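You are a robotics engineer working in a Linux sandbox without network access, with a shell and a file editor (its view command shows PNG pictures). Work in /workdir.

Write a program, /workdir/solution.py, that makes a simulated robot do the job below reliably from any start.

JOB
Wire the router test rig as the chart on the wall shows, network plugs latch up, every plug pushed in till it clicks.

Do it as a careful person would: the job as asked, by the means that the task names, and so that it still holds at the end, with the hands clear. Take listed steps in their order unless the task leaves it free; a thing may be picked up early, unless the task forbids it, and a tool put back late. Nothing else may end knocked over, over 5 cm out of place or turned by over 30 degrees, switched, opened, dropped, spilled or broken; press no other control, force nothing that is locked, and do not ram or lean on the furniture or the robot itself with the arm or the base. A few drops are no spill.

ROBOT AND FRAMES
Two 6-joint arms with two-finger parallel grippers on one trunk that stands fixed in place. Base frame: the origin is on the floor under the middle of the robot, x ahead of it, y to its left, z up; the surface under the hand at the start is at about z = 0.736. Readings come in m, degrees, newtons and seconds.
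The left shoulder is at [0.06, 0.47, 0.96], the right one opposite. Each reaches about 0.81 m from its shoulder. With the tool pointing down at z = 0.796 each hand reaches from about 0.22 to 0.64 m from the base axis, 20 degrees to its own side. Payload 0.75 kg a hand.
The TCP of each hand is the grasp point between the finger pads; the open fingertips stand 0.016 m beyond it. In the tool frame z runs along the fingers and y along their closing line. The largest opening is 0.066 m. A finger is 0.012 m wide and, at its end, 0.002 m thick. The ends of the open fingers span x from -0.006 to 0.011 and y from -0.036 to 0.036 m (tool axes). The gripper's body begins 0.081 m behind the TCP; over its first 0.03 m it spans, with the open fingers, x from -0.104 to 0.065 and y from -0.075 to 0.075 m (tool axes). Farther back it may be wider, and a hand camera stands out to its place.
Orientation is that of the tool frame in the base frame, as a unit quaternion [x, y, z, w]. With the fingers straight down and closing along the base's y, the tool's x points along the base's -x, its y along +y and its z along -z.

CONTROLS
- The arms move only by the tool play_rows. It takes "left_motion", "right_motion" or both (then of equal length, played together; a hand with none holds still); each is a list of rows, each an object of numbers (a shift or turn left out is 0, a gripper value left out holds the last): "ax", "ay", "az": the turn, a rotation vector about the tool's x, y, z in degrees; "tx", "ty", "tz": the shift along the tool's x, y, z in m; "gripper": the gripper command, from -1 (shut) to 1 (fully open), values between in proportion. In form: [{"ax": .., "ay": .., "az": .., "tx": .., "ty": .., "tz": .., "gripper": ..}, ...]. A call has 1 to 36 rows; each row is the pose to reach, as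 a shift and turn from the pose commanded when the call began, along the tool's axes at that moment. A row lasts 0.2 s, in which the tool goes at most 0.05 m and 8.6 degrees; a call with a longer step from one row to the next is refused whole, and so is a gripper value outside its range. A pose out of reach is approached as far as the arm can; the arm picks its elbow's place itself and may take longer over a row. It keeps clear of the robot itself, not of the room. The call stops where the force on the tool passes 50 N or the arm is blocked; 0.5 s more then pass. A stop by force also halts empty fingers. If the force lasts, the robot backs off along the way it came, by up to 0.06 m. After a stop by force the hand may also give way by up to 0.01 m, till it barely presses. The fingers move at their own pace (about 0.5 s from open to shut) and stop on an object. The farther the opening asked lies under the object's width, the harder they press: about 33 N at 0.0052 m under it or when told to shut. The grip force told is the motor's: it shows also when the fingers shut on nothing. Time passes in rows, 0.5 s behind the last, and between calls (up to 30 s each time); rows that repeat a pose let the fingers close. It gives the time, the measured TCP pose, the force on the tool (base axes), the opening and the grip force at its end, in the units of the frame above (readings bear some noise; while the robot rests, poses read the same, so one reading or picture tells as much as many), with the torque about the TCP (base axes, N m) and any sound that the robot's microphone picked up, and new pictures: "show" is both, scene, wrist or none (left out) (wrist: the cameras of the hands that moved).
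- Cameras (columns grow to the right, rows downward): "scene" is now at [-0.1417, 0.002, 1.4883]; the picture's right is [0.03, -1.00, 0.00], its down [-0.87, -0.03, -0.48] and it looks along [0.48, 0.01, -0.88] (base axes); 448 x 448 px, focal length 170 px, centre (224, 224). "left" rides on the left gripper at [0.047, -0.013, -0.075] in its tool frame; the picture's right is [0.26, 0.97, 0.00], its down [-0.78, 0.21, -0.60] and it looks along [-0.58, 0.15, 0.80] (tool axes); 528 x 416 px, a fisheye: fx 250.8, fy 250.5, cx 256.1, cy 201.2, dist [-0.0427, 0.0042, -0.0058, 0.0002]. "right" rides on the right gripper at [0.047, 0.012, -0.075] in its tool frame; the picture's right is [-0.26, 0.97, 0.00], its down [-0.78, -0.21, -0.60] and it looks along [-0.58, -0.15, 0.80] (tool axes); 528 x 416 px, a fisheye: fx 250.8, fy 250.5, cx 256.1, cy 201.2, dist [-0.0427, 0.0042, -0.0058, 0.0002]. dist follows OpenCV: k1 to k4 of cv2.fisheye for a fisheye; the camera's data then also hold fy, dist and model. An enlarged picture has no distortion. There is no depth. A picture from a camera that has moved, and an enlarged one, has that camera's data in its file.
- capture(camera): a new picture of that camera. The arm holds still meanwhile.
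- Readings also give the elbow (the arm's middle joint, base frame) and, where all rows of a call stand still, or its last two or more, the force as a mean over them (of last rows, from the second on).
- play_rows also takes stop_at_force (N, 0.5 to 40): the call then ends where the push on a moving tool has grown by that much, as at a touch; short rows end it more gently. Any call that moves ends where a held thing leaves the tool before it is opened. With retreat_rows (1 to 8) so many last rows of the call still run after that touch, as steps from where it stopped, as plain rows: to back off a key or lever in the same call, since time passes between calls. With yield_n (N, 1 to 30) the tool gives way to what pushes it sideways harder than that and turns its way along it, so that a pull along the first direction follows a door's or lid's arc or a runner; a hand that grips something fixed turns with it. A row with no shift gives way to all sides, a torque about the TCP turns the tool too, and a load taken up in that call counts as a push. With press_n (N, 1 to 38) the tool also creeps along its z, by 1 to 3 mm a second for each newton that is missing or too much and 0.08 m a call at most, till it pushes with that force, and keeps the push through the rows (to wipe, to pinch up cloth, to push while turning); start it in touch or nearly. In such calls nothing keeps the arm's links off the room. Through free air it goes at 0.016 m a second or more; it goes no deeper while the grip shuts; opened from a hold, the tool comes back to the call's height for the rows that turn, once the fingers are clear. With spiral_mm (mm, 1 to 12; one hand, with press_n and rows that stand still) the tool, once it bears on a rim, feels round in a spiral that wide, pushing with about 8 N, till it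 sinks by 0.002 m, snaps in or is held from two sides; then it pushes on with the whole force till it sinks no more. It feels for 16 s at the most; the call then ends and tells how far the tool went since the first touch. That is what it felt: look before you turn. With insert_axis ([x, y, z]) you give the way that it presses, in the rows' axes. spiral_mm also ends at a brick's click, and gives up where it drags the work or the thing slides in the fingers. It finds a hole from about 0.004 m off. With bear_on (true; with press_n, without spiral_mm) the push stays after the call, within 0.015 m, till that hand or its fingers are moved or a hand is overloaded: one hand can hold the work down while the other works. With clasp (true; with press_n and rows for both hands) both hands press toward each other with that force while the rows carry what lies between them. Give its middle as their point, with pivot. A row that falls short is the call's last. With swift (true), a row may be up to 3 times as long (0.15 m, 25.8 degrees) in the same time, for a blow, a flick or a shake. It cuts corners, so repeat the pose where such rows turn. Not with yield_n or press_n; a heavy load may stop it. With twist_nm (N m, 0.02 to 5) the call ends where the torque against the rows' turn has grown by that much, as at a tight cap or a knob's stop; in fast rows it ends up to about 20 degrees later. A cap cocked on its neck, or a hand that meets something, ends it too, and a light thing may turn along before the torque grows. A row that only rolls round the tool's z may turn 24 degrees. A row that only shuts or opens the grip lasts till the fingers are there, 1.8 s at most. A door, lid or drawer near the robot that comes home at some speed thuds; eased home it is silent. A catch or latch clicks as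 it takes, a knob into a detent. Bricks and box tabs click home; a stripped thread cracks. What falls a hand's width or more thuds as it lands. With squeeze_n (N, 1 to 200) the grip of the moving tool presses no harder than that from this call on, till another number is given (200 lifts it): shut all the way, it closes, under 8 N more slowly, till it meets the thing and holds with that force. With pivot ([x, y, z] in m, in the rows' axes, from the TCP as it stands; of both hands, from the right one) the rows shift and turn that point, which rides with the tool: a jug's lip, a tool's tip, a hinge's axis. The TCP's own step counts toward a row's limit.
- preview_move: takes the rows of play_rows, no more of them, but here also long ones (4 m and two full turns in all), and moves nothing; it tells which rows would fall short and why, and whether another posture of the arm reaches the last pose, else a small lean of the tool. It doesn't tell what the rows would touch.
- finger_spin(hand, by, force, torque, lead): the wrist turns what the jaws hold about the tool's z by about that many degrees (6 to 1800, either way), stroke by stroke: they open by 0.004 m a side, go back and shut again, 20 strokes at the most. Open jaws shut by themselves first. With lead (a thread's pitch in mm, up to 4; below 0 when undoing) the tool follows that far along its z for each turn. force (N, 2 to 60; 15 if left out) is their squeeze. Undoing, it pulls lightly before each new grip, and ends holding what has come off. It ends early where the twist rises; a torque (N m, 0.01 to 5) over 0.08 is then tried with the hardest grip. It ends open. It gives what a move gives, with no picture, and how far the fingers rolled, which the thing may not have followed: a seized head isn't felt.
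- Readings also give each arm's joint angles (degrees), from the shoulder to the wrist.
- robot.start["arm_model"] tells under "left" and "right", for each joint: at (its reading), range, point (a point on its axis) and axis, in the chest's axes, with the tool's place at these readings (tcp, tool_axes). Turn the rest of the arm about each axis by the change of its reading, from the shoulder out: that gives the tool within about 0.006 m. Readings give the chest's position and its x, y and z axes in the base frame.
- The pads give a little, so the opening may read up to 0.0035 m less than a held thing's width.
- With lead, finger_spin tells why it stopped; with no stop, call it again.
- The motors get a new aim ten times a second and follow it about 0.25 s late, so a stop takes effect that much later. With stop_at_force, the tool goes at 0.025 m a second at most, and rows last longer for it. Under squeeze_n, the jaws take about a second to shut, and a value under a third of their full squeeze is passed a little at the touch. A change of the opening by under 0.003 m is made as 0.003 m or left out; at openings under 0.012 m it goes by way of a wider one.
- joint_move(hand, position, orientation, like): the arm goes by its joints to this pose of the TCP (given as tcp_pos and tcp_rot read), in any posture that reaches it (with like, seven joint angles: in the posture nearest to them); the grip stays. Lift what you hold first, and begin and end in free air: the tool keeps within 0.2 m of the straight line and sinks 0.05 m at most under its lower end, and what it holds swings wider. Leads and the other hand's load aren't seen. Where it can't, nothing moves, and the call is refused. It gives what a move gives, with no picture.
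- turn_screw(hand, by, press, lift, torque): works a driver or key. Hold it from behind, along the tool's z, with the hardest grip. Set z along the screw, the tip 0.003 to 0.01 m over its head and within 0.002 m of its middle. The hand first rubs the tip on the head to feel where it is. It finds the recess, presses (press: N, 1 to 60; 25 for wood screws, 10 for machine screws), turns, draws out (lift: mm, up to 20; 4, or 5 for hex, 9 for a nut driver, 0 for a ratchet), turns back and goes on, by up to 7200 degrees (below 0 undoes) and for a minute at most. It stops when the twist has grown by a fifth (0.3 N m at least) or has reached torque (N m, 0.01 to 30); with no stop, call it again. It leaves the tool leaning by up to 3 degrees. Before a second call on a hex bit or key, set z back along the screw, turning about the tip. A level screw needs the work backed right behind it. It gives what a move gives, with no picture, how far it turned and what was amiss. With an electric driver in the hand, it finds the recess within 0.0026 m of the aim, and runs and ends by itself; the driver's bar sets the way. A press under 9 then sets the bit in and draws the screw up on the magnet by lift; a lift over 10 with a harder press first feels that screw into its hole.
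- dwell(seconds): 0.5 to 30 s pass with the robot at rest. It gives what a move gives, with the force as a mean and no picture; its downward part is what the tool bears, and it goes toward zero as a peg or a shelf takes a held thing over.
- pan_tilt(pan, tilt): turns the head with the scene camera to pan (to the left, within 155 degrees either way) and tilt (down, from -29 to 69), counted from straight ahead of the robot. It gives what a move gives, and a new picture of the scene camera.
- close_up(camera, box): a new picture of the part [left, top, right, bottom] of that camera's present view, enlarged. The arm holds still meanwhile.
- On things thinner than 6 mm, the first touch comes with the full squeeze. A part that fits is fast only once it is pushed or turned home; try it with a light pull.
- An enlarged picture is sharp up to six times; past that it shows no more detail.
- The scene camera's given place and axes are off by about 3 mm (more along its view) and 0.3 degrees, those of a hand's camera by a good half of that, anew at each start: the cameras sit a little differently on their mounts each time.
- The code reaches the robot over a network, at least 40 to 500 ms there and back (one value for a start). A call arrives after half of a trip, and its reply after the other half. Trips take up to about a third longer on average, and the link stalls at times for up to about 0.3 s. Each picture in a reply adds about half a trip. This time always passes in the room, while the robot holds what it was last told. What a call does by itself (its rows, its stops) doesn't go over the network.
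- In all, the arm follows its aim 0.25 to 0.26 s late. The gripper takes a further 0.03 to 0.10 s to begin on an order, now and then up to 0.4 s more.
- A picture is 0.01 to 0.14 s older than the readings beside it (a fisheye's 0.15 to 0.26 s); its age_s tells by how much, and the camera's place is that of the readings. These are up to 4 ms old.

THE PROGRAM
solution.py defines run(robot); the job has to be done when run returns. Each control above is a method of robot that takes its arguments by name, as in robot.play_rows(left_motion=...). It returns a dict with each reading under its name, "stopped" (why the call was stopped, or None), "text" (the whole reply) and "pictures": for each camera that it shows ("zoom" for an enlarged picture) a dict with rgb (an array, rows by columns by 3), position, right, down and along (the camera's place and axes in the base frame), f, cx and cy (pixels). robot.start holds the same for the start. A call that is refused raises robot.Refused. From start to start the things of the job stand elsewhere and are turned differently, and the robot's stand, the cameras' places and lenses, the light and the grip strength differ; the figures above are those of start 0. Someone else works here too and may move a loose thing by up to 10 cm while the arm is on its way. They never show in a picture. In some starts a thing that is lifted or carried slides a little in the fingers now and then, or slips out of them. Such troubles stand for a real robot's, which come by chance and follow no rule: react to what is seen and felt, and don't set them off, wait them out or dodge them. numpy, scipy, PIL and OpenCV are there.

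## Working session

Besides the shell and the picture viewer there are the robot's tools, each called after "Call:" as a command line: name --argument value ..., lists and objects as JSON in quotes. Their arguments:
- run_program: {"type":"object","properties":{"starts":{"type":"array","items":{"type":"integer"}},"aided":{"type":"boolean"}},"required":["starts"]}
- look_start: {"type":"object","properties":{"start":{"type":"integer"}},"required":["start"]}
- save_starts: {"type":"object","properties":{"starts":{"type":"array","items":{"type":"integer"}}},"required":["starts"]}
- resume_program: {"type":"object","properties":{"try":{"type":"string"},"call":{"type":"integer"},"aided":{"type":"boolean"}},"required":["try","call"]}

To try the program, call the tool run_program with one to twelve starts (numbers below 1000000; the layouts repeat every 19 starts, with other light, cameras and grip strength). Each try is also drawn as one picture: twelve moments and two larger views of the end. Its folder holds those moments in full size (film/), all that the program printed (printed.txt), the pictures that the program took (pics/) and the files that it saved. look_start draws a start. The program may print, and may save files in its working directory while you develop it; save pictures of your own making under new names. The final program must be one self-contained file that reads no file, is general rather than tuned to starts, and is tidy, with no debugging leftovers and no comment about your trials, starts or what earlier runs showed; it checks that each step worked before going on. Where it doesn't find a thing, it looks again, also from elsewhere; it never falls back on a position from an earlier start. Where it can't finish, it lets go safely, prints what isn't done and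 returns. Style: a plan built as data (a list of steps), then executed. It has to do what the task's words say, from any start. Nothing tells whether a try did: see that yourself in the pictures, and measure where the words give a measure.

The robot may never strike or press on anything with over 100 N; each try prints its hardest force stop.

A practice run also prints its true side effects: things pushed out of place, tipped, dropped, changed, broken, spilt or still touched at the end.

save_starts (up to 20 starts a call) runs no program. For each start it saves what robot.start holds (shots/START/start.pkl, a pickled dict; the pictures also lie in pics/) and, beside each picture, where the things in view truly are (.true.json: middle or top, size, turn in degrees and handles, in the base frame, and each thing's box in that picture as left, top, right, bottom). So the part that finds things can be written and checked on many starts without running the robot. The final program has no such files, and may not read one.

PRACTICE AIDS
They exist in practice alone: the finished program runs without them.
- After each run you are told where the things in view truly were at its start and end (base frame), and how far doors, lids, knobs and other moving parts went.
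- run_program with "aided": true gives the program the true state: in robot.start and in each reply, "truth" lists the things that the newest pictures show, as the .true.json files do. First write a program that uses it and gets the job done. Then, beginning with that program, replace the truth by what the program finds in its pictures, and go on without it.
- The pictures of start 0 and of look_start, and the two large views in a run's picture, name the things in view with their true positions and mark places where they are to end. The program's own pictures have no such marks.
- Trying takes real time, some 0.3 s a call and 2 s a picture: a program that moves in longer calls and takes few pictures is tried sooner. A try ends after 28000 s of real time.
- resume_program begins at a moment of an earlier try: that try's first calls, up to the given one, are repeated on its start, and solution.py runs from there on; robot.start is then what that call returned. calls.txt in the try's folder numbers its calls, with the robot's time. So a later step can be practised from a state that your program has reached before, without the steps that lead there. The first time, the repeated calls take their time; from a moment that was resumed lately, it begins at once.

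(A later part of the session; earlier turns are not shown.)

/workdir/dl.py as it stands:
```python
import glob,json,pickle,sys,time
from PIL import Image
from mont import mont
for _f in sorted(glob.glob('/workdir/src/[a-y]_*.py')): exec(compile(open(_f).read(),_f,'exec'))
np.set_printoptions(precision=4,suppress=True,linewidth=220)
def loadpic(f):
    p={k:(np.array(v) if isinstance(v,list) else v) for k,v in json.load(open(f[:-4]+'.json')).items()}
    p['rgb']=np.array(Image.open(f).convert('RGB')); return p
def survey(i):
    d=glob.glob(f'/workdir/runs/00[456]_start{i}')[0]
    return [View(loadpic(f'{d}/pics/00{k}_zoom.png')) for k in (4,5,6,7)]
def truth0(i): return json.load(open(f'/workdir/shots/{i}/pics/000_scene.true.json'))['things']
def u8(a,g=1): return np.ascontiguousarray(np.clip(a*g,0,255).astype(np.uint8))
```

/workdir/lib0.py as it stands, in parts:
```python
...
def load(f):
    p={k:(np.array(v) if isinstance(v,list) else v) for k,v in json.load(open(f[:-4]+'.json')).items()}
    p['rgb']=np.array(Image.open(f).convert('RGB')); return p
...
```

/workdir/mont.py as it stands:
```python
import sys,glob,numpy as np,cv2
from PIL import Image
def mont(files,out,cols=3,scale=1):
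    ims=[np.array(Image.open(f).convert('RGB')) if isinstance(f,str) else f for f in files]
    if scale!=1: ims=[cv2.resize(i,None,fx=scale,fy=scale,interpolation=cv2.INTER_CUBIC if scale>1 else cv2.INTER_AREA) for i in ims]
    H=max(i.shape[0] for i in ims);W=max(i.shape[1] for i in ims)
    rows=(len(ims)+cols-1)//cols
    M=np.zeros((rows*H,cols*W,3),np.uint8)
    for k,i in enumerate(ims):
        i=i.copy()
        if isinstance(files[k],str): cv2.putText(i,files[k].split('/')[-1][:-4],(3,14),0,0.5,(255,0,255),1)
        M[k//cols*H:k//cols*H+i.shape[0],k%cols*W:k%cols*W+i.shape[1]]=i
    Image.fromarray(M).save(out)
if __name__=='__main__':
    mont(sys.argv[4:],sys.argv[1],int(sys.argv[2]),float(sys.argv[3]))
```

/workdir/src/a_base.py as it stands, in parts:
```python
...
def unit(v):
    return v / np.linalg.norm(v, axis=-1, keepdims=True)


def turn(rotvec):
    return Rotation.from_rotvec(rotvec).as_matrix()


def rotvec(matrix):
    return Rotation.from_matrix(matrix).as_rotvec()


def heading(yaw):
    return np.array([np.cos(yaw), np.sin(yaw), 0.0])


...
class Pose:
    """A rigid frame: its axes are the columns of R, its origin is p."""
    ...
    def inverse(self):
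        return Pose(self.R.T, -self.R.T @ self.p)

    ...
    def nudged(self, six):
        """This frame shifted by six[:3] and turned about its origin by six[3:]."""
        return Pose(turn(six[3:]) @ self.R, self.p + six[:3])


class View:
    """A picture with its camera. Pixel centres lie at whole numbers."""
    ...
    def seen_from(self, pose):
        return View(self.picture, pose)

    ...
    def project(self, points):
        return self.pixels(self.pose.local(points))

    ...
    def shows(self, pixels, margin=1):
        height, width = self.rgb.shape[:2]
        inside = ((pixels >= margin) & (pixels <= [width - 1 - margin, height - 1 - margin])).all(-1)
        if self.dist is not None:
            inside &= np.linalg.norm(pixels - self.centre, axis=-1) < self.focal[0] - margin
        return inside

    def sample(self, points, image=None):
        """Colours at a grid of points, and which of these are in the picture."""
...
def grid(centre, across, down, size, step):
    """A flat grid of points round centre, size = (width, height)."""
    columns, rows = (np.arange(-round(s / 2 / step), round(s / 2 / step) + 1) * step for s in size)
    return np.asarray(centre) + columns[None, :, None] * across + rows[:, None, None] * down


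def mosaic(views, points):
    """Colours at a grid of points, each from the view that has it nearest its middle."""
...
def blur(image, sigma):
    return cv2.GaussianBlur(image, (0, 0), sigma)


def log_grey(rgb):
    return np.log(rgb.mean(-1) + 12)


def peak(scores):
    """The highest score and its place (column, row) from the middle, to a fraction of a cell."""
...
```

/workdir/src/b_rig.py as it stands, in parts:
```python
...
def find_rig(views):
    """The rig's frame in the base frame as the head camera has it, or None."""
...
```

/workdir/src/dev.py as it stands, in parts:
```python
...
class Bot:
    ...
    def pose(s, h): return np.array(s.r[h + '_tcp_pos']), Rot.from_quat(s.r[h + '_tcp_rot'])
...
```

```bash
cd /workdir
cat > tmp/fric.py <<'EOF'
from dl import *
J=[0,1,3,4,5,6]
def fk(model,q):
    T=Pose(np.eye(3),np.array([0,0,0.96])); A=[];P=[]
    for k,j in enumerate(J):
        a=unit(np.array(model['axis'][j])); p=np.array(model['point'][j])
        A.append(T.R@a);P.append(T(p))
        R=turn(a*(q[k]-np.radians(model['at'][j]))); T=T@Pose(R,p-R@p)
    return np.array(A),np.array(P),T@Pose(Rotation.from_matrix(np.array(model['tool_axes']).T).as_matrix(),np.array(model['tcp']))
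def ik(model,T,q):
    for _ in range(8):
        A,P,t=fk(model,q); Jm=np.c_[np.cross(A,t.p-P),A].T
        q=q+np.linalg.solve(Jm,np.r_[T.p-t.p,rotvec(T.R@t.R.T)])
    return q
if __name__=='__main__':
  for st,hand in ((0,'right'),(3,'left')):
    start=pickle.load(open(f'shots/{st}/start.pkl','rb')); m=start['arm_model'][hand]; qp=None; n=0
    for i,name,k,r in pickle.load(open(f'runs/008_start{st}/log.pkl','rb')):
        if name=='joint_move' and k['hand']==hand: cmd=Pose(Rotation.from_quat(k['orientation']).as_matrix(),np.array(k['position']))
        elif name=='play_rows' and hand+'_motion' in k:
            w=k[hand+'_motion'][-1]; cmd=cmd@Pose(turn(np.radians([w['ax'],w['ay'],w['az']])),np.array([w['tx'],w['ty'],w['tz']]))
        else: continue
        q=np.radians(r[hand+'_joint angles'])[J]; rd=Pose(Rotation.from_quat(r[hand+'_tcp_rot']).as_matrix(),np.array(r[hand+'_tcp_pos']))
        qr=ik(m,rd,q); qc=ik(m,cmd,q); n+=1
        if qp is not None and (n%2==0 or n>26) and n<36: print(np.degrees(qc-qp).round(1),np.degrees(qc-qr).round(2),((cmd.p-rd.p)*1000).round(1),r[hand+'_wrist_force'])
        qp=qc
EOF
python3 tmp/fric.py
```

```text
[ 41.5  36.4  -0.6 -18.8 -48.3  50.9] [ 0.35 -0.26 -1.14 -0.36 -0.1   0.38] [3.6 6.2 8.4] [-3.9, -5.7, -1.5]
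[ 2.6  2.7 -4.2  6.2  2.4 -3.8] [ 0.18 -0.3  -1.06 -0.01  0.13 -0.37] [4.7 7.1 7. ] [-4.6, -6.8, 2.7]
[ 2.5  2.9 -5.9  5.   2.9 -3.5] [ 0.11 -0.18 -0.78 -0.74  0.04  0.54] [3.8 5.6 6. ] [-4.6, -8.0, 1.9]
[ 2.1  3.2 -6.9  3.7  3.4 -3. ] [ 0.06 -0.58 -0.47 -0.78 -0.08  0.33] [3.3 4.8 8.6] [-5.2, -11.0, 3.3]
[ 1.7  4.2 -8.8  3.3  4.1 -3.2] [ 0.16 -0.58 -0.84 -0.2   0.06  0.04] [ 2.1  6.5 10.5] [-6.1, -11.8, 2.6]
[  1.2   6.2 -12.5   2.6   5.6  -3.9] [ 0.16 -0.16 -1.74  0.03  0.38 -0.61] [ 2.1  7.6 11.5] [-6.7, -15.9, 2.9]
[  1.   13.8 -28.3   3.2  12.5  -7.8] [  0.91   9.78 -22.49   2.37   9.36  -6.39] [ 0.8 27.8 15.7] [-8.6, -20.7, 3.0]
[   -0.1   645.2 -1333.5     8.7   642.6  -476.9] [    1.55   657.08 -1362.89    12.47   655.53  -484.32] [ 4.9 48.9 31.3] [9.6, 23.2, -6.5]
[ -1.5 -11.2  22.9  -2.8 -10.1   5.8] [  1.58   6.62 -18.44   3.87   8.46  -5.88] [ 5.2 46.2 26.7] [7.5, 15.4, -5.4]
[-1.1 -5.1 10.7 -3.2 -4.8  4.3] [  2.21   3.91 -12.62   3.9    5.91  -3.92] [ 3.7 47.1 23.3] [4.5, 11.2, -5.9]
[-1.8 -4.1  8.  -2.9 -3.4  2.4] [ 2.47  2.68 -9.98  5.18  4.87 -4.77] [ 4.4 44.4 20.2] [4.0, 7.0, -6.6]
[-2.  -3.4  6.8 -3.9 -2.9  3. ] [ 3.21  1.89 -8.37  6.88  4.53 -5.61] [ 4.  43.  18.1] [3.6, 7.4, -7.0]
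[-2.4 -2.4  5.4 -4.9 -2.7  3.8] [ 4.19  1.68 -7.46  9.71  3.82 -6.92] [ 3.6 44.1 14.2] [5.6, 7.0, -4.6]
[  7.8 -13.2   7.1  10.    7.5  -4.9] [ 4.51  3.19 -8.38  6.12  4.6  -3.92] [ 0.2 46.8 12.7] [4.4, 5.3, -5.3]
[  3.4   5.  -10.8   6.5  18.7  11.3] [ 3.36  4.42 -9.61  3.31  4.52 -2.02] [ 2.4 47.2  9.8] [-2.7, -7.6, 0.9]
[ -5.8  -2.1   7.6  15.2 -28.4 -49.3] [ 3.55  3.41 -7.75  2.81  3.9  -0.17] [ 3.4 42.4  8.7] [1.9, 4.5, -1.9]
[  0.3   8.9  -6.6 -10.8  -0.8  14.6] [ 3.86  3.25 -8.81  6.85  4.43 -4.45] [ 2.2 48.2 10.2] [-3.0, -6.5, 3.8]
[  7.7   1.  -16.3  12.6  28.   15. ] [  2.7    4.2  -10.81   1.91   4.71  -0.47] [ 2.8 49.8 16.3] [-1.3, -3.8, -3.3]
[ 2.3  6.1 -7.8  6.2  3.4  4.4] [  2.4    5.1  -11.72   1.74   5.53  -0.56] [ 1.  48.1 11.3] [-4.0, -8.5, 2.0]
[ -0.7   6.9  -2.7 -24.9  -8.7   1.3] [  1.69   4.75 -12.06   4.57   4.62  -5.07] [ 6.3 46.  12.7] [-4.6, -7.0, 3.2]
[ -7.    4.5 -22.1  29.8  11.7 -34.5] [  1.97   6.37 -14.74   1.13   7.16  -0.9 ] [ 6.7 44.3 15.3] [-7.6, -10.4, 1.4]
[ 8.7 -2.8  0.7  2.7  6.8  7.6] [  1.65   5.66 -14.44   1.02   6.92  -0.7 ] [ 2.  43.9 21.2] [5.7, 11.9, -2.9]
[ 44.8  24.1  12.8 -15.  -53.1  53. ] [ 0.43  0.01 -0.98 -0.39  0.18  0.65] [ 3.6 -4.   5.6] [-1.5, 2.5, 1.8]
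[ 3.9  1.8 -3.   7.4  1.6 -3.8] [-0.   -0.41 -0.79  0.58  0.21 -1.18] [ 5.7 -3.2  5.9] [-4.9, 5.6, 1.9]
[ 3.5  1.9 -4.3  7.8  1.9 -5.1] [ 0.   -0.37 -0.84  0.15  0.13 -0.53] [ 5.1 -4.6  6.2] [-4.5, 5.4, 2.7]
[ 3.2  2.4 -4.9  5.4  2.8 -3.2] [-0.3  -0.47 -0.51 -0.57 -0.32  0.12] [ 5.1 -3.4  6.3] [-4.5, 6.4, 2.5]
[ 2.3  2.9 -6.2  4.7  3.1 -3.4] [-0.26 -0.47 -0.41 -0.9  -0.31  0.41] [ 5.2 -3.2  6.9] [-3.9, 6.7, 2.6]
[ 2.1  4.  -8.   3.9  3.9 -3.3] [ 0.19 -0.25 -0.97 -0.32  0.25  0.06] [ 2.6 -6.1  7.7] [-5.1, 9.4, 2.8]
[ 1.4  4.6 -9.9  3.4  4.7 -3.6] [ 0.13 -0.63 -0.61 -0.27  0.02 -0.01] [ 1.8 -5.3 10.1] [-6.0, 12.6, 2.3]
[-1.4 -5.  10.2 -3.4 -4.9  3.7] [-0.22 -2.31  0.19 -0.42  0.16  0.32] [ 5.2 -3.3 21.9] [5.3, -12.0, -5.5]
[-1.8 -3.   6.7 -3.4 -3.7  3. ] [-0.12 -1.9  -0.33 -0.11  0.08  0.1 ] [ 4.9 -5.3 18.8] [5.0, -9.7, -5.6]
[-2.4 -2.8  6.2 -4.6 -3.1  3.2] [-0.23 -1.86  0.03 -0.2   0.07 -0.01] [ 4.6 -2.5 15.4] [5.1, -8.1, -4.8]
[-2.7 -2.   5.  -6.  -2.5  4.2] [-0.09 -1.24 -0.45  0.2   0.3  -0.12] [ 5.  -3.4 11.5] [5.5, -6.1, -5.5]
[-3.6 -2.3  4.6 -8.  -2.4  5.5] [-0.02 -1.29  0.   -0.21  0.16  0.4 ] [ 3.2 -2.   9.4] [5.3, -5.6, -4.5]
[ -4.8  -1.8   3.7 -10.3  -1.8   6.4] [ 0.14 -1.56  0.21  1.04  0.24 -0.67] [ 1.9 -1.   9.3] [6.3, -5.3, -4.8]
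[  8.3 -18.7   8.9  32.8   4.5 -27.4] [ 0.25 -1.31 -0.04  0.98  0.51 -1.32] [ 0.8 -0.9  7. ] [5.6, -2.9, -4.6]
[ 9.4 -2.3  0.6 11.9 11.9  4.8] [ 0.27 -1.2  -0.18  0.29  0.44 -0.35] [ 1.2 -2.1  6.6] [6.4, -3.9, -2.6]
[-12.    1.1  -8.9  49.7  -5.9 -83. ] [-0.51 -0.3  -0.72  0.43 -0.16 -1.07] [ 5.8 -2.   5.1] [-5.4, 3.3, 0.5]
[  5.5  15.4 -19.  -25.5  13.9  63.5] [-0.12 -0.22 -0.81 -0.12 -0.3  -0.01] [ 5.1 -4.1  5.3] [-4.5, 5.8, 0.8]
[ 13.3   5.2  12.7 -28.4  -9.8  30.5] [-0.07 -0.04  0.11 -0.74 -0.13  0.51] [ 0.9 -0.1  0.4] [1.9, -0.3, 2.4]
[-11.8  -0.2  -6.3   9.6 -16.2 -43.9] [-0.29 -0.51 -0.78  0.6  -0.17 -1.22] [ 5.5 -3.7  7.2] [-5.0, 5.5, 1.2]
[  1.7  -4.5  -8.9  30.9  10.8 -33.6] [-0.11 -1.58 -0.98  0.42  0.33 -0.97] [ 5.7 -5.1 16.9] [0.3, 0.0, -6.3]
[  2.2  13.1 -18.6   7.4  19.   19.8] [ 0.01 -0.39 -1.05  0.46  0.2  -0.13] [ 3.5 -5.6  8.1] [-6.1, 7.6, 1.5]
[ 13.8   2.   -1.9 -26.6  12.2  42.2] [-0.04 -0.25 -0.96 -0.1   0.01  0.02] [ 3.2 -5.   6.6] [-3.6, 9.1, 1.7]
```

```bash
cd /workdir
cat > src/c_arm.py <<'EOF'


# ---------------------------------------------------------------- the arms' geometry

JOINTS = [0, 1, 3, 4, 5, 6]
HANDS = ("left", "right")
IDENTITY = Pose(np.eye(3), np.zeros(3))


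class Chain:
    """The six joints of an arm, in the base frame."""

    def __init__(self, model, chest):
        self.axes = unit(np.array(model["axis"])[JOINTS])
        self.points = np.array(model["point"])[JOINTS] + chest
        self.at = np.radians(model["at"])[JOINTS]
        self.limits = np.radians(model["range"])[JOINTS]
        self.tool = Pose(Rotation.from_matrix(np.transpose(model["tool_axes"])).as_matrix(), model["tcp"] + chest)
        self.skews = [np.cross(np.eye(3), axis) for axis in self.axes]

    def spread(self, q):
        """For rows of joint angles: the tool's axes and place, and each joint's axis and place."""
        R, p, axes, points = np.tile(np.eye(3), (len(q), 1, 1)), np.zeros((len(q), 3)), [], []
        for axis, point, skew, angle in zip(self.axes, self.points, self.skews, (q - self.at).T):
            axes.append(R @ axis)
            points.append(R @ point + p)
            angle = angle[:, None, None]
            R = R @ (np.eye(3) + np.sin(angle) * skew + (1 - np.cos(angle)) * (skew @ skew))
            p = points[-1] - R @ point
        return R @ self.tool.R, R @ self.tool.p + p, np.stack(axes, 1), np.stack(points, 1)

    def forward(self, q):
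        R, p, _, _ = self.spread(q[None])
        return Pose(R[0], p[0])

    def weights(self, q):
        """The rough torque of the arm's own weight at each joint, for rows of joint angles."""
        _, tool, axes, points = self.spread(q)
        links = ((1, (points[:, 1] + points[:, 2]) / 2), (3, (points[:, 2] + points[:, 4]) / 2),
                 (5, 0.6 * points[:, 4] + 0.4 * tool))
        return sum(8.0 * (axes * np.cross(middle[:, None] - points, -Z)).sum(-1) * (np.arange(6) <= last)
                   for last, middle in links)

    def solve(self, pose, q):
        """The joint angles nearest to q that give this pose, or None."""
        for _ in range(30):
            R, p, axes, points = (part[0] for part in self.spread(q[None]))
            miss = np.r_[pose.p - p, rotvec(pose.R @ R.T)]
            if np.abs(miss).max() < 1e-5:
                return q
            jacobian = np.c_[np.cross(axes, p - points), axes].T
            step = np.linalg.solve(jacobian.T @ jacobian + 1e-7 * np.eye(6), jacobian.T @ miss)
            q = q + step * min(1.0, 0.3 / np.abs(step).max())
        return None


# ---------------------------------------------------------------- where the hands truly are

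@dataclass
class Mark:
    """A small flat patch of the rig, as the head camera saw it."""
    centre: np.ndarray
    down: np.ndarray
    size: np.ndarray
    socket: Socket = None
    template: np.ndarray = None


MARK_STEP = 0.5 * MM


def rig_marks(views):
    marks = []
    for socket in SOCKETS:
        size = np.array([22, 17] if socket.kind == "network" else [16, 15]) * MM
        marks.append(Mark(socket.centre, -Z, size, socket))
        marks.append(Mark(np.array([0, socket.y, LABEL_HEIGHT]), -Z, np.array([28, 12]) * MM))
    for device, side in itertools.product(DEVICES, (-1, 1)):
        centre = np.array([18 * MM, (device.left + device.right) / 2 + side * 18 * MM, device.height])
        marks.append(Mark(centre, -X, np.array([36, 20]) * MM))
    for mark in marks:
        mark.template = log_grey(mosaic(views, grid(mark.centre, -Y, mark.down, mark.size, MARK_STEP))[0])
    return marks


def sight_marks(view, marks, reach, least=0.68, guesses=1):
    """Finds marks within reach of where the view expects them: rows of mark, pixel and score."""
    grey, sightings = log_grey(view.rgb), []
    for mark in marks:
        away = view.pose.p - mark.centre
        facing = unit(away) @ np.cross(mark.down, -Y)
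        coarse = np.linalg.norm(away) / view.focal[0] > 2.2 * MM * facing
        if facing < 0.35 or coarse or not view.shows(view.project(mark.centre), 8):
            continue
        image, _ = view.sample(grid(mark.centre, -Y, mark.down, mark.size + 2 * reach, MARK_STEP), grey)
        scores = cv2.matchTemplate(blur(image, 0.8), mark.template, cv2.TM_CCOEFF_NORMED)
        for _ in range(guesses):
            score, place = peak(scores)
            if score > least:
                seen = mark.centre + MARK_STEP * (place[1] * mark.down - place[0] * Y)
                sightings.append((mark, view.project(seen), score))
            row, column = np.unravel_index(np.argmax(scores), scores.shape)
            scores[max(0, row - 12):row + 13, max(0, column - 12):column + 13] = -1
    return sightings


def agreeing_sightings(view, marks):
    """Of many guesses at the marks, those that one turn of the camera explains."""
    sightings = sight_marks(view, marks, 35 * MM, 0.55, guesses=3)
    if len(sightings) < 4:
        return []
    seen = view.rays([pixel for _, pixel, _ in sightings])
    expected = unit(np.array([mark.centre for mark, _, _ in sightings]) - view.pose.p)
    weights = np.array([score for _, _, score in sightings]) - 0.45
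    best, chosen = 0.0, []
    for pair in map(list, itertools.combinations(np.argsort(-weights)[:25], 2)):
        if np.prod(expected[pair], 0).sum() > 0.995:
            continue
        rotation = Rotation.align_vectors(expected[pair], seen[pair])[0]
        misses = np.linalg.norm(rotation.apply(seen) - expected, axis=1)
        support = weights @ np.clip(1 - (misses / 0.035) ** 2, 0, 1)
        if rotation.magnitude() < 0.25 and support > best:
            best, chosen = support, [s for s, miss in zip(sightings, misses) if miss < 0.03]
    return chosen


def fit_view(view, sightings, shift=10 * MM, angle=0.07):
    """The view moved so that it explains the sightings, and those that it explains."""
    if len(sightings) < 2:
        return view, []
    points = np.array([mark.centre for mark, _, _ in sightings])
    pixels = np.array([pixel for _, pixel, _ in sightings])
    noise = 0.4 * max(1.0, view.focal[0] / 400)

    def misses(q):
        off = view.pixels(view.pose.nudged(q).local(points)) - pixels
        return np.r_[off.ravel() / noise, q[:3] / shift, q[3:] / angle]

    start = least_squares(misses, np.zeros(6), x_scale=0.01, loss="soft_l1").x
    fit = least_squares(misses, start, x_scale=0.01, loss="cauchy", f_scale=1.5)
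    good = np.linalg.norm(fit.fun[:-6].reshape(-1, 2), axis=1) < 3
    return view.seen_from(view.pose.nudged(fit.x)), [s for s, ok in zip(sightings, good) if ok]


class Calibration:
    """The joints' offsets and give, the hand cameras' seats and the rig's place.

    They are fitted to all that the hand cameras have seen of the rig.
    """
    HAND_DOUBT = np.r_[[0.02] * 3, [0.05] * 3, 1e-6, 0.002, 0.002, 0.01, 0.012, 1e-6, [1.5 * MM] * 3, [0.003] * 3]
    RIG_DOUBT = np.r_[[6 * MM] * 3, [0.004] * 2, 0.006]
    DOUBT = np.r_[HAND_DOUBT, HAND_DOUBT, RIG_DOUBT]

    def __init__(self, chains, rig):
        self.chains, self.first_rig = chains, rig
        self.values = np.zeros(len(self.DOUBT))
        self.shots = {hand: [] for hand in HANDS}

    def _parts(self, hand, values):
        own = values[18 * HANDS.index(hand):][:18]
        return own[:6], own[6:12], IDENTITY.nudged(own[12:])

    def _rig(self, values):
        return self.first_rig @ IDENTITY.nudged(values[36:])

    @property
    def rig(self):
        return self._rig(self.values)

    def joint_errors(self, hand, q):
        offsets, give, _ = self._parts(hand, self.values)
        return offsets + give * self.chains[hand].weights(q[None])[0]

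    def true_pose(self, hand, q, read):
        """Where a frame that rides on the hand and is read at `read` lies in the rig's frame."""
        chain = self.chains[hand]
        return self.rig.inverse() @ chain.forward(q + self.joint_errors(hand, q)) @ chain.forward(q).inverse() @ read

    def true_view(self, hand, q, picture):
        view = View(picture)
        return view.seen_from(self.true_pose(hand, q, view.pose) @ self._parts(hand, self.values)[2])

    def add(self, hand, q, picture, sightings):
        view, chain = View(picture), self.chains[hand]
        pixels = np.array([pixel for _, pixel, _ in sightings])
        self.shots[hand].append((q, chain.weights(q[None])[0], chain.forward(q).inverse() @ view.pose,
                                 np.array([mark.centre for mark, _, _ in sightings]),
                                 view.seen_from(IDENTITY).rays(pixels)))

    def refit(self):
        """Gives the median miss, as an angle."""
        packed = {}
        for hand, shots in self.shots.items():
            if shots:
                q, weights, seats, points, rays = zip(*shots)
                packed[hand] = (np.array(q), np.array(weights), np.array([s.R for s in seats]),
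                                np.array([s.p for s in seats]), np.vstack(points), np.vstack(rays),
                                np.repeat(np.arange(len(shots)), [len(p) for p in points]))

        def misses(scaled):
            values, out = scaled * self.DOUBT, []
            for hand, (q, weights, seat_axes, seat_places, points, rays, shot) in packed.items():
                offsets, give, mount = self._parts(hand, values)
                R, p, _, _ = self.chains[hand].spread(q + offsets + give * weights)
                in_tool = np.einsum("ni,nij->nj", self._rig(values)(points) - p[shot], R[shot])
                local = mount.local(np.einsum("ni,nij->nj", in_tool - seat_places[shot], seat_axes[shot]))
                out.append((unit(local) - rays).ravel() / 0.0016)
            return np.r_[np.concatenate(out), scaled]

        fit = least_squares(misses, self.values / self.DOUBT, loss="soft_l1", max_nfev=15)
        self.values = fit.x * self.DOUBT
        return 0.0016 * np.median(np.linalg.norm(fit.fun[:-len(self.DOUBT)].reshape(-1, 3), axis=1))
EOF
cat > tmp/t1.py <<'EOF'
from dl import *
for st in (0,3):
    d=f'runs/008_start{st}'
    V=[View(loadpic(f'{d}/pics/00{k}_zoom.png')) for k in (4,5,6)]
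    rig=find_rig(V); W=[v.seen_from(rig.inverse()@v.pose) for v in V]; M=rig_marks(W)
    start=pickle.load(open(f'shots/{st}/start.pkl','rb'))
    chains={h:Chain(start['arm_model'][h],np.array(start['chest position'])) for h in HANDS}
    views=pickle.load(open(d+'/views.pkl','rb'))
    for sel in ([i for i in range(72) if i%36>=24],list(range(72))):
        C=Calibration(chains,rig); t=time.time()
        for i in sel:
            h,r=views[i]; q=np.radians(r[h+'_joint angles'])[JOINTS]; v=C.true_view(h,q,r['pictures'][h])
            v2,S=fit_view(v,agreeing_sightings(v,M))
            if len(S)<3: continue
            v2,S=fit_view(v,sight_marks(v2,M,5*MM))
            if len(S)>=4: C.add(h,q,r['pictures'][h],S)
        t1=time.time(); e=C.refit(); print(st,len(sel),e*250,round(t1-t,1),round(time.time()-t1,2),C.rig.p,np.degrees(rotvec(C.rig.R)))
        for k in (0,18): print('   ',np.degrees(C.values[k:k+12]).round(2),(C.values[k+12:k+15]*1000).round(1),np.degrees(C.values[k+15:k+18]).round(2))
        for i in (2,8,40,46):
            h,r=views[i]; q=np.radians(r[h+'_joint angles'])[JOINTS]; T=C.true_pose(h,q,Pose(Rotation.from_quat(r[h+'_tcp_rot']).as_matrix(),np.array(r[h+'_tcp_pos'])))
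            print('      ',(T.p*1000).round(1),np.degrees(rotvec(T.R@turn(-Y*np.radians(145)))).round(2),end='')
        print()
    print(truth0(st)[1]['foot_top_z'])
EOF
python3 tmp/t1.py
```

```text
0 24 0.2630592355536135 3.6 0.3 [0.4707 0.0667 0.7363] [-0.1552  0.0347  3.9551]
    [ 0.2   0.33  0.31 -1.75  0.11  0.17 -0.    0.01  0.04 -0.   -0.41  0.  ] [-0.2  0.9  2.5] [ 0.06 -0.1  -0.06]
    [-0.53  0.67 -0.71  3.15 -0.86 -0.71 -0.   -0.07  0.2  -1.04 -0.9  -0.  ] [-1.7  1.  -0.6] [0.14 0.09 0.08]
       [ -76.7 -225.2   50. ] [ 1.5   1.41 -5.69]       [-67.4 -49.   49.1] [ 1.78  2.19 -4.84]       [-50.3 144.   49.6] [ 1.81 -0.52 -5.5 ]       [-62.1 -31.2  48.2] [ 1.37 -1.09 -4.8 ]
0 72 0.3096865916052153 9.7 0.37 [0.4719 0.0673 0.7342] [-0.1406 -0.2007  4.0646]
    [ 0.09  0.47  0.31 -1.68  0.04  0.11  0.    0.    0.03  0.01 -0.09  0.  ] [-0.1 -0.4  3.7] [ 0.02 -0.1  -0.07]
    [-0.55  1.03 -0.74  2.99 -0.77 -0.81 -0.   -0.06  0.1  -0.25 -0.47 -0.  ] [-1.9  0.7  0.3] [0.07 0.22 0.13]
       [ -77.5 -225.3   50.6] [ 1.3   1.7  -5.76]       [-68.1 -49.2  49.3] [ 1.63  2.51 -4.99]       [-50.8 144.   51.3] [ 1.74 -0.17 -5.55]       [-62.4 -31.3  50.2] [ 1.3  -0.79 -4.85]
[0.736, 0.748]
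3 24 0.2749670044615046 3.7 0.23 [ 0.4675 -0.0019  0.7375] [-0.2107 -0.1451 -6.4212]
    [ 1.21 -0.22 -0.07 -1.73 -2.21  3.09 -0.    0.01 -0.03 -0.43 -0.19  0.  ] [2.5 0.6 2.3] [ 0.   -0.02 -0.06]
    [-0.63 -0.07 -0.3   0.54  1.05 -2.53 -0.    0.03 -0.18  0.73  0.39  0.  ] [-1.   1.  -1.1] [-0.13  0.09  0.07]
       [ -31.7 -170.3   52.4] [-1.58 -0.42  6.67]       [-52.5   3.3  54.7] [-1.08  0.25  7.05]       [-81.1 180.6  54.9] [-2.7   0.04  4.98]       [-65.2   7.7  55.6] [-2.78 -1.45  5.14]
3 72 0.32528690921643433 9.8 0.34 [ 0.4675 -0.0022  0.7362] [-0.1877 -0.5082 -6.5054]
    [ 1.2   0.07 -0.23 -1.79 -2.2   3.05 -0.    0.01 -0.02 -0.31 -0.3  -0.  ] [2.5 0.6 2. ] [ 0.02 -0.04 -0.09]
    [-0.75 -0.2  -0.26  0.69  0.78 -2.42  0.    0.01 -0.07  0.29  0.37  0.  ] [-0.2  0.2 -0.5] [ 0.18  0.05 -0.02]
       [ -31.4 -171.1   54.6] [-1.35  0.09  6.63]       [-51.5   2.6  57.3] [-0.91  0.67  7.06]       [-80.7 180.7  55.3] [-2.59  0.45  5.03]       [-64.7   7.9  55.7] [-2.66 -1.05  5.2 ]
[0.731, 0.743]
```

```bash
cd /workdir; cat > src/z_exp.py <<'EOF'

import pickle, json
np.set_printoptions(precision=4, suppress=True, linewidth=200)

def tool_axes(yaw, tilt, roll=0.0):
    return turn(yaw * Z) @ turn(roll * X) @ turn((np.pi - tilt) * Y)

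class Bot:
    def __init__(s, robot):
        s.robot = robot; s.r = robot.start; s.log = []; s.n = 0
        s.chains = {h: Chain(s.r['arm_model'][h], np.array(s.r['chest position'])) for h in HANDS}
        s.cmd = {h: s.read(h) for h in HANDS}
    def call(s, name, **k):
        r = getattr(s.robot, name)(**k); s.n += 1
        if 'clock' in r: s.r = r
        s.log.append((s.n, name, k, {a: b for a, b in r.items() if a != 'pictures'}))
        if r.get('stopped'): print(s.n, 'stopped:', r['stopped'])
        return r
    def read(s, h): return Pose(Rotation.from_quat(s.r[h + '_tcp_rot']).as_matrix(), np.array(s.r[h + '_tcp_pos']))
    def q(s, h): return np.radians(s.r[h + '_joint angles'])[JOINTS]
    def pose(s, h): return s.C.true_pose(h, s.q(h), s.read(h))
    def show(s, h, tag=''):
        T = s.pose(h); e = Rotation.from_matrix(T.R @ turn(-np.pi * Y)).as_euler('ZXY', degrees=True)
        extra = [l for l in s.r['text'].split('\n') if not l.startswith(('left', 'right', 'chest', 'head', 'clock'))]
        print(s.n, tag, (T.p * 1000).round(1), e.round(1), 'F', s.r[h + '_wrist_force'], 'gap', s.r[h + '_finger_gap'], s.r[h + '_grip_force'], extra or '')
    def rows(s, h, d, rv, step=0.03, hold=1, grip=None, **k):
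        n = int(max(1, np.ceil(np.linalg.norm(d) / step), np.ceil(np.linalg.norm(rv) / 7)))
        rows = []
        for f in [(i + 1) / n for i in range(n)] + [1] * hold:
            row = dict(zip(['tx', 'ty', 'tz', 'ax', 'ay', 'az'], map(float, np.r_[d, rv] * f)))
            if grip is not None: row['gripper'] = float(grip)
            rows.append(row)
        return s.call('play_rows', **{h + '_motion': rows}, **k)
    def go(s, h, T, **k):
        q = s.chains[h].solve(s.C.rig @ T, s.q(h)); want = s.chains[h].forward(q - s.C.joint_errors(h, q))
        now = s.read(h)
        return s.rows(h, now.local(want.p), np.degrees(rotvec(now.R.T @ want.R)), **k)
    def rel(s, h, d, **k): return s.rows(h, s.pose(h).R.T @ np.array(d), np.zeros(3), **k)
    def settle(s, h, T, tol=0.001, **k):
        for i in range(6):
            s.go(h, T, **k)
            if np.linalg.norm(s.pose(h).p - T.p) < tol: break
    def jm(s, h, P, R): return s.call('joint_move', hand=h, position=[float(a) for a in P], orientation=Rotation.from_matrix(R).as_quat().tolist())
    def zoom(s, P, F=1000):
        c = s.scene.project(np.array(P)); w = 224 * s.scene.focal[0] / F
        return View(s.call('close_up', camera='scene', box=[int(c[0] - w), int(c[1] - w), int(c[0] + w), int(c[1] + w)])['pictures']['zoom'])
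    def head(s, pan, tilt): s.scene = View(s.call('pan_tilt', pan=pan, tilt=tilt)['pictures']['scene'])
    def snap(s, h, tag, box=None):
        r = s.call('close_up', camera=h, box=box) if box else s.call('capture', camera=h)
        pic = r['pictures']['zoom' if box else h]; v = s.C.true_view(h, s.q(h), pic)
        s.pics.append((tag, h, pic, (v.pose.R, v.pose.p), (s.pose(h).R, s.pose(h).p), s.r[h + '_finger_gap'])); return v
    def setup(s, hands):
        s.pics = []
        park = {'left': [0.22, 0.5, 1.1], 'right': [0.22, -0.45, 1.1]}
        for h in park: s.jm(h, park[h], tool_axes(0, 0))
        s.head(5, 52)
        V = [s.zoom([0.42, y, 0.75], 1100) for y in (0.3, 0.07, -0.15)]
        rig = find_rig(V); s.M = rig_marks([v.seen_from(rig.inverse() @ v.pose) for v in V]); s.C = Calibration(s.chains, rig)
        for h in hands:
            sg = 1 if h == 'left' else -1
            for i, (x, y, z, yaw, tilt) in enumerate([(-.13, .2, .12, -10, 25), (-.12, .07, .11, -25, 20), (-.13, .08, .09, 25, 35), (-.11, .25, .08, -35, 15), (-.08, .2, .05, 0, 25), (-.07, .12, .05, 0, 25), (-.07, .06, .05, 0, 25), (-.13, .15, .06, 10, 10)]):
                s.go(h, Pose(tool_axes(np.radians(yaw * sg), np.radians(tilt)), np.array([x, y * sg, z])), hold=2)
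                v = s.snap(h, 'cal'); v2, S = fit_view(v, agreeing_sightings(v, s.M)); v2, S = fit_view(v, sight_marks(v2, s.M, 5 * MM))
                if len(S) >= 4: s.C.add(h, s.q(h), v.picture, S); e = s.C.refit()
                print(h, i, len(S), round(e * 250, 2), end='; ')
            print()
            s.rel(h, [0, 0, 0.08])
            if h != hands[-1]: s.jm(h, park[h], tool_axes(0, 0))
    def save(s):
        pickle.dump(s.log, open('log.pkl', 'wb')); pickle.dump(s.pics, open('pics.pkl', 'wb'))
def gap(g): return 2 * g / 0.066 - 1
BOX = [170, 60, 350, 240]
EOF
cat > tmp/e.py <<'EOF'

def run(robot):
    b = Bot(robot); h = 'right'
    b.setup(['left', h]); print(b.C.rig.p, np.degrees(rotvec(b.C.rig.R)))
    try:
        for (x, y, yaw, L, k, g) in ((0.347, -0.216, 11, 0.045, 13, 0.027), (0.400, 0.051, 28, 0.042, 8, 0.03)):
            c = b.C.rig.local(np.array([x, y, 0.742])); yaw = np.radians(yaw) - rotvec(b.C.rig.R)[2]
            tilt = np.radians(25); R = tool_axes(yaw, tilt)
            p = c + heading(yaw) * (L / 2 - 0.027); p[2] = 0.019
            b.go(h, Pose(R, p + 0.06 * Z), grip=gap(g))
            b.settle(h, Pose(R, p + 0.025 * Z)); b.show(h, 'hover'); b.snap(h, 'hover'); b.snap(h, 'hover', BOX)
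            b.settle(h, Pose(R, p + 0.006 * Z)); b.show(h, 'low'); b.snap(h, 'low', BOX)
            for i in range(6):
                b.rel(h, [0, 0, -0.002]); b.show(h, 'down')
                if b.r[h + '_wrist_force'][2] > 8: break
            b.rel(h, [0, 0, 0.002]); b.show(h, 'up')
            b.rel(h, [0, 0, 0], grip=-1, hold=3); b.show(h, 'shut'); b.snap(h, 'shut', BOX)
            b.rel(h, [0, 0, 0.04], step=0.01); b.show(h, 'lift'); b.snap(h, 'lift', BOX)
            R = tool_axes(0, tilt); p = np.array([-0.027 - 0.012, SOCKETS[k].y, 0.028 + 0.013])
            b.go(h, Pose(R, p + [-0.02, 0, 0.01]), step=0.015)
            b.settle(h, Pose(R, p)); b.show(h, 'front'); b.snap(h, 'front'); b.snap(h, 'front', BOX)
            for i in range(16):
                b.rel(h, [0.002, 0, 0]); b.show(h, 'push')
                if i % 3 == 2: b.snap(h, 'push', BOX)
                if b.r[h + '_wrist_force'][0] < -28 or 'click' in b.r['text']: break
            b.snap(h, 'end', BOX)
            if 'click' not in b.r['text']:
                b.rel(h, [-0.008, 0, 0]); b.show(h, 'back')
                b.rows(h, np.zeros(3), np.zeros(3), hold=3, press_n=25, spiral_mm=4, insert_axis=(b.pose(h).R.T @ X).tolist()); b.show(h, 'spiral'); b.snap(h, 'spiral', BOX)
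            b.rel(h, [0, 0, 0], grip=gap(0.025), hold=3); b.show(h, 'open')
            b.rel(h, [-0.02, 0, 0.04], step=0.01); b.snap(h, 'after', BOX)
    finally:
        b.save()
EOF
cat src/[a-y]_*.py src/z_exp.py tmp/e.py > solution.py
```

```text
(no output)
```

Call:
run_program --starts '[0]' --aided true

```text
start 0: the program ran to its end; ended at 191 s after 157 calls; force stops 0; side effects: none; picture: runs/009_start0/film.png
truly, at the start (base frame, m): blue network lead middle [0.31, 0.378, 0.739]; blue network plug middle [0.369, 0.328, 0.742], turned -146.0 degrees; blue network plug middle [0.335, 0.307, 0.742], turned -144.0 degrees; yellow network lead middle [0.332, -0.056, 0.741]; yellow network plug middle [0.419, 0.003, 0.742], turned -69.0 degrees; yellow network plug middle [0.44, -0.048, 0.742], turned -83.0 degrees; green network lead middle [0.275, -0.209, 0.739]; green network plug middle [0.349, -0.188, 0.742], turned -89.0 degrees; green network plug middle [0.347, -0.216, 0.742], turned -79.0 degrees; power lead middle [0.309, 0.223, 0.739]; power plug middle [0.406, 0.223, 0.742], turned -102.0 degrees; power plug middle [0.397, 0.182, 0.742], turned -102.0 degrees; power lead middle [0.29, 0.044, 0.739]; power plug middle [0.326, 0.143, 0.742], turned -22.0 degrees; power plug middle [0.4, 0.051, 0.742], turned -62.0 degrees; power lead middle [0.302, -0.11, 0.739]
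truly, at the end (base frame, m): blue network lead middle [0.31, 0.378, 0.739]; blue network plug middle [0.369, 0.328, 0.742], turned -146.0 degrees; blue network plug middle [0.335, 0.307, 0.742], turned -144.0 degrees; yellow network lead middle [0.332, -0.056, 0.741]; yellow network plug middle [0.419, 0.003, 0.742], turned -69.0 degrees; yellow network plug middle [0.44, -0.048, 0.742], turned -83.0 degrees; green network lead middle [0.388, -0.189, 0.739]; green network plug middle [0.453, -0.142, 0.742], turned -71.0 degrees; green network plug middle [0.467, -0.202, 0.742], turned -83.0 degrees; power lead middle [0.309, 0.223, 0.739]; power plug middle [0.406, 0.223, 0.742], turned -102.0 degrees; power plug middle [0.397, 0.182, 0.742], turned -102.0 degrees; power lead middle [0.331, 0.035, 0.739]; power plug middle [0.332, 0.144, 0.742], turned -3.0 degrees; power plug middle [0.454, 0.042, 0.742], turned -72.0 degrees; power lead middle [0.302, -0.11, 0.739]
 0.1 
118 down [-77.1 -10.9  20.5] [ 24.5   0.2 -25.9] F [0.3, -2.0, 3.6] gap 0.0298 0.2 
119 down [-77.1 -10.8  18.5] [ 24.4   0.2 -26. ] F [-0.5, -0.9, 3.9] gap 0.0298 0.0 
120 up [-77.1 -10.8  18.4] [ 24.4   0.2 -26. ] F [1.6, 1.6, 0.9] gap 0.0298 0.1 
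121 shut [-77.1 -11.   18.5] [ 24.4   0.1 -25.8] F [-0.9, -2.5, 3.0] gap 0.0096 33.1 
123 lift [-80.4 -13.3  42.7] [ 23.9  -0.2 -24.7] F [8.8, 14.5, -5.3] gap 0.0096 32.8 
127 front [-38.8 -36.1  40. ] [  0.    0.1 -24.8] F [-9.6, -16.7, 3.8] gap 0.0096 33.1 
130 push [-37.6 -33.9  40.5] [  0.4   0.2 -24.9] F [-11.2, -16.9, 2.5] gap 0.0096 32.9 
131 push [-35.8 -34.5  40.7] [  0.3   0.2 -24.9] F [-10.8, -17.0, 4.1] gap 0.0096 33.2 
132 push [-33.7 -33.5  40.8] [  0.3   0.3 -24.9] F [-10.5, -16.4, 3.0] gap 0.0096 32.9 
134 push [-31.6 -33.6  40.8] [  0.3   0.2 -24.9] F [-10.9, -17.1, 3.3] gap 0.0096 33.4 
135 push [-29.3 -33.6  41.4] [  0.4   0.2 -24.9] F [-11.3, -17.7, 2.6] gap 0.0095 33.2 
136 push [-26.8 -33.4  40.9] [  0.4   0.2 -24.9] F [-11.4, -18.2, 2.2] gap 0.0095 33.1 
138 push [-25.1 -33.4  41.1] [  0.4   0.2 -24.9] F [-10.8, -18.2, 2.7] gap 0.0095 32.9 
139 push [-25.  -32.3  40.9] [  0.5   0.2 -24.7] F [-12.4, -18.8, 3.9] gap 0.0095 33.0 
140 push [-25.  -31.2  40.5] [  0.7   0.3 -24.5] F [-13.7, -19.4, 2.6] gap 0.0095 33.0 
142 push [-25.  -30.7  40.1] [  0.7   0.3 -24.3] F [-14.9, -19.6, 3.3] gap 0.0095 32.8 
143 push [-24.9 -29.3  38.8] [  0.8  -0.  -24.3] F [-14.8, -20.0, 3.5] gap 0.0095 32.8 
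144 push [-24.7 -27.9  38.2] [  0.9  -0.3 -24.2] F [-17.3, -22.9, 4.3] gap 0.0095 33.2 
146 push [-24.7 -27.5  38.1] [  0.9  -0.3 -24.1] F [-17.2, -22.5, 4.3] gap 0.0095 33.4 
147 push [-24.7 -25.3  37.4] [  1.2  -0.2 -24. ] F [-18.3, -23.2, 3.9] gap 0.0095 32.9 
148 push [-24.6 -24.3  36.7] [  1.3  -0.3 -23.9] F [-19.2, -23.3, 3.6] gap 0.0095 33.4 
150 push [-24.4 -23.6  36.3] [  1.4  -0.4 -23.8] F [-20.2, -23.6, 3.7] gap 0.0095 33.1 
152 back [-24.8 -27.7  27.5] [  1.6  -0.9 -24.2] F [10.4, 22.3, -5.6] gap 0.0095 33.0 
153 stopped: stopped in row 4 (right hand): the arm was blocked; the commanded pose is now the measured one
153 spiral [-24.4 -22.3  35.1] [  6.8  -0.1 -21.3] F [-8.7, -13.3, 0.5] gap 0.0095 32.5 ['the right tool went since the first touch: [-0.0001, 0.0024, 0.0011]', 'stops so far: 1', 'stopped in row 4 (right hand): the arm was blocked; the commanded pose is now the measured one']
155 open [-23.1 -20.2  37.7] [  7.    0.3 -21.7] F [3.3, 5.0, -0.1] gap 0.0244 0.1 ['stops so far: 1']
```

```bash
cd /workdir; head -42 runs/009_start0/printed.txt | cut -c1-260; cat > vp.py <<'EOF'
from dl import *
def pics(d): return pickle.load(open(f'runs/{d}/pics.pkl','rb'))
def lab(p,g=1.3):
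    im=u8(p[2]['rgb'][::-1,::-1].astype(float),g); cv2.putText(im,p[0],(5,20),0,0.7,(255,0,255),2); return im
EOF
python3 - <<'EOF'
from vp import *
P=[p for p in pics('009_start0') if p[0]!='cal' and 'dist' not in p[2]]
print([p[0] for p in P])
n=[i for i,p in enumerate(P) if p[0]=='hover'][1]
mont([lab(P[i]) for i in (1,3,4,6,n-2,n-1,n+1,n+3,n+4,n+6,n+7,len(P)-2)],'tmp/a.png',4,0.85)
EOF
```

```text
left 0 8 0.16; left 1 11 0.14; left 2 13 0.16; left 3 11 0.19; left 4 6 0.19; left 5 6 0.2; left 6 5 0.21; left 7 10 0.19; 
right 0 8 0.19; right 1 13 0.19; right 2 13 0.18; right 3 8 0.19; right 4 6 0.2; right 5 6 0.2; right 6 6 0.2; right 7 9 0.22; 
[0.4724 0.0667 0.736 ] [-0.156 -0.192  3.919]
48 hover [-148.7 -275.1   42.8] [  7.1  -0.2 -24.9] F [1.4, -1.5, -2.1] gap 0.027 0.0 
52 low [-149.  -273.2   25. ] [  7.1   0.1 -24.9] F [-3.5, -4.7, 3.6] gap 0.027 0.1 
54 down [-149.7 -274.    22.4] [  7.3  -0.2 -24.8] F [-2.7, -4.6, 4.1] gap 0.027 0.1 
55 down [-149.6 -274.3   20.4] [  7.3  -0.3 -24.8] F [-3.2, -3.9, 6.3] gap 0.027 0.2 
56 down [-149.5 -274.2   18.2] [  7.2  -0.2 -24.8] F [-3.3, -4.7, 5.1] gap 0.027 0.0 
57 down [-149.2 -273.7   17.2] [  7.3  -0.2 -24.9] F [-4.9, -3.4, 7.7] gap 0.0267 0.1 
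58 down [-149.1 -273.3   17.1] [  7.2  -0.2 -25. ] F [-8.2, -7.3, 14.9] gap 0.026 0.1 
59 up [-149.3 -273.6   17.1] [  7.   -0.2 -25. ] F [-9.2, -9.0, 11.3] gap 0.0262 0.0 
60 shut [-149.5 -271.1   17. ] [  7.4  -0.  -24.9] F [-3.9, -3.1, 6.8] gap 0.0127 33.3 
62 lift [-149.9 -270.9   51.6] [  6.9  -0.1 -24.6] F [4.4, 3.3, -6.2] gap 0.0127 32.8 
70 front [ -39.  -269.5   40.4] [ -0.1  -0.4 -25. ] F [-2.1, -2.9, 1.1] gap 0.0127 33.2 
73 push [ -39.5 -269.8   40.1] [ -0.1  -0.5 -24.8] F [-7.3, -6.2, 3.7] gap 0.0127 32.9 
74 push [ -38.9 -269.2   40.2] [ -0.   -0.4 -24.8] F [-6.9, -7.0, 3.4] gap 0.0127 33.1 
75 push [ -37.6 -268.2   39.5] [  0.1  -0.4 -24.8] F [-7.3, -5.9, 1.8] gap 0.0127 33.2 
77 push [ -36.5 -266.6   39.4] [  0.3  -0.4 -24.7] F [-7.5, -5.0, 1.9] gap 0.0127 32.9 
78 push [ -34.7 -266.2   40.3] [  0.3  -0.4 -24.7] F [-7.0, -4.7, 2.7] gap 0.0127 33.1 
79 push [ -32.6 -266.1   40.2] [  0.4  -0.4 -24.8] F [-7.0, -5.0, 3.0] gap 0.0127 33.2 
81 push [ -30.8 -266.7   40.2] [  0.5  -0.4 -24.7] F [-7.8, -5.7, 2.7] gap 0.0127 32.4 
82 push [ -28.7 -265.8   39.7] [  0.3  -0.5 -24.7] F [-7.6, -5.0, 3.6] gap 0.0127 32.8 
83 push [ -28.4 -265.5   39. ] [  0.3  -0.5 -24.6] F [-10.8, -7.4, 3.8] gap 0.0127 33.0 
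85 push [ -28.3 -265.5   39. ] [  0.4  -0.5 -24.5] F [-9.6, -3.6, 5.3] gap 0.0127 33.0 
86 push [ -28.2 -265.4   39. ] [  0.6  -0.5 -24.2] F [-15.8, -9.2, 7.8] gap 0.0127 32.9 
87 push [ -28.  -265.4   39. ] [  0.7  -0.7 -24.1] F [-19.2, -10.0, 9.0] gap 0.0127 33.1 
89 push [ -28.  -265.3   39. ] [  0.7  -0.8 -24. ] F [-21.9, -11.4, 10.9] gap 0.0127 33.4 
90 push [ -28.1 -264.1   34.7] [  0.7  -0.7 -23.6] F [-19.2, -9.9, 6.0] gap 0.0127 32.5 
91 push [ -28.1 -263.3   33.4] [  0.9  -0.9 -23.4] F [-20.0, -8.8, 4.2] gap 0.0127 32.9 
93 push [ -28.1 -263.1   32.4] [  0.8  -1.  -23.2] F [-22.7, -10.8, 5.2] gap 0.0127 32.8 
95 back [ -28.2 -262.9   32.1] [  0.7  -1.  -23.5] F [-2.3, 4.4, -0.1] gap 0.0127 33.6 
96 spiral [ -28.  -262.9   29.9] [  2.8  -0.3 -22. ] F [-17.0, 2.1, 0.9] gap 0.0127 33.0 ['the right tool went since the first touch: [0.0002, -0.0001, -0.0022]']
98 open [ -10.1 -279.6   34.5] [  1.1  -0.  -23.3] F [-5.2, 1.7, -4.0] gap 0.0244 0.1 
104 hover [-77.8 -13.2  44. ] [ 23.7   0.4 -24.8] F [-3.5, -7.2, 1.5] gap 0.0298 0.1 
112 low [-77.3 -12.   24.6] [ 24.4  -0.  -25.5] F [2.2, 1.2, 0.9] gap 0.0298 0.0 
114 down [-77.2 -11.2  24.9] [ 24.4   0.1 -25.8] F [4.2, 5.7, 0.9] gap 0.0298 0.0 
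115 down [-77.  -10.8  25. ] [ 24.3   0.3 -26. ] F [1.2, 0.8, 2.4] gap 0.0298 0.1 
116 down [-77.  -10.7  24.5] [ 24.3   0.3 -25.9] F [-0.5, -1.8, 2.7] gap 0.0298 0.1 
117 down [-77.2 -10.7  22.5] [ 24.4   0.2 -26. ] F [-0.3, -2.9, 4.0] gap 0.0298 0.1 
118 down [-77.1 -10.9  20.5] [ 24.5   0.2 -25.9] F [0.3, -2.0, 3.6] gap 0.0298 0.2 
119 down [-77.1 -10.8  18.5] [ 24.4   0.2 -26. ] F [-0.5, -0.9, 3.9] gap 0.0298 0.0 
120 up [-77.1 -10.8  18.4] [ 24.4   0.2 -26. ] F [1.6, 1.6, 0.9] gap 0.0298 0.1 
['hover', 'low', 'shut', 'lift', 'front', 'push', 'push', 'push', 'push', 'push', 'end', 'spiral', 'after', 'hover', 'low', 'shut', 'lift', 'front', 'push', 'push', 'push', 'push', 'push', 'end', 'spiral', 'after']
```

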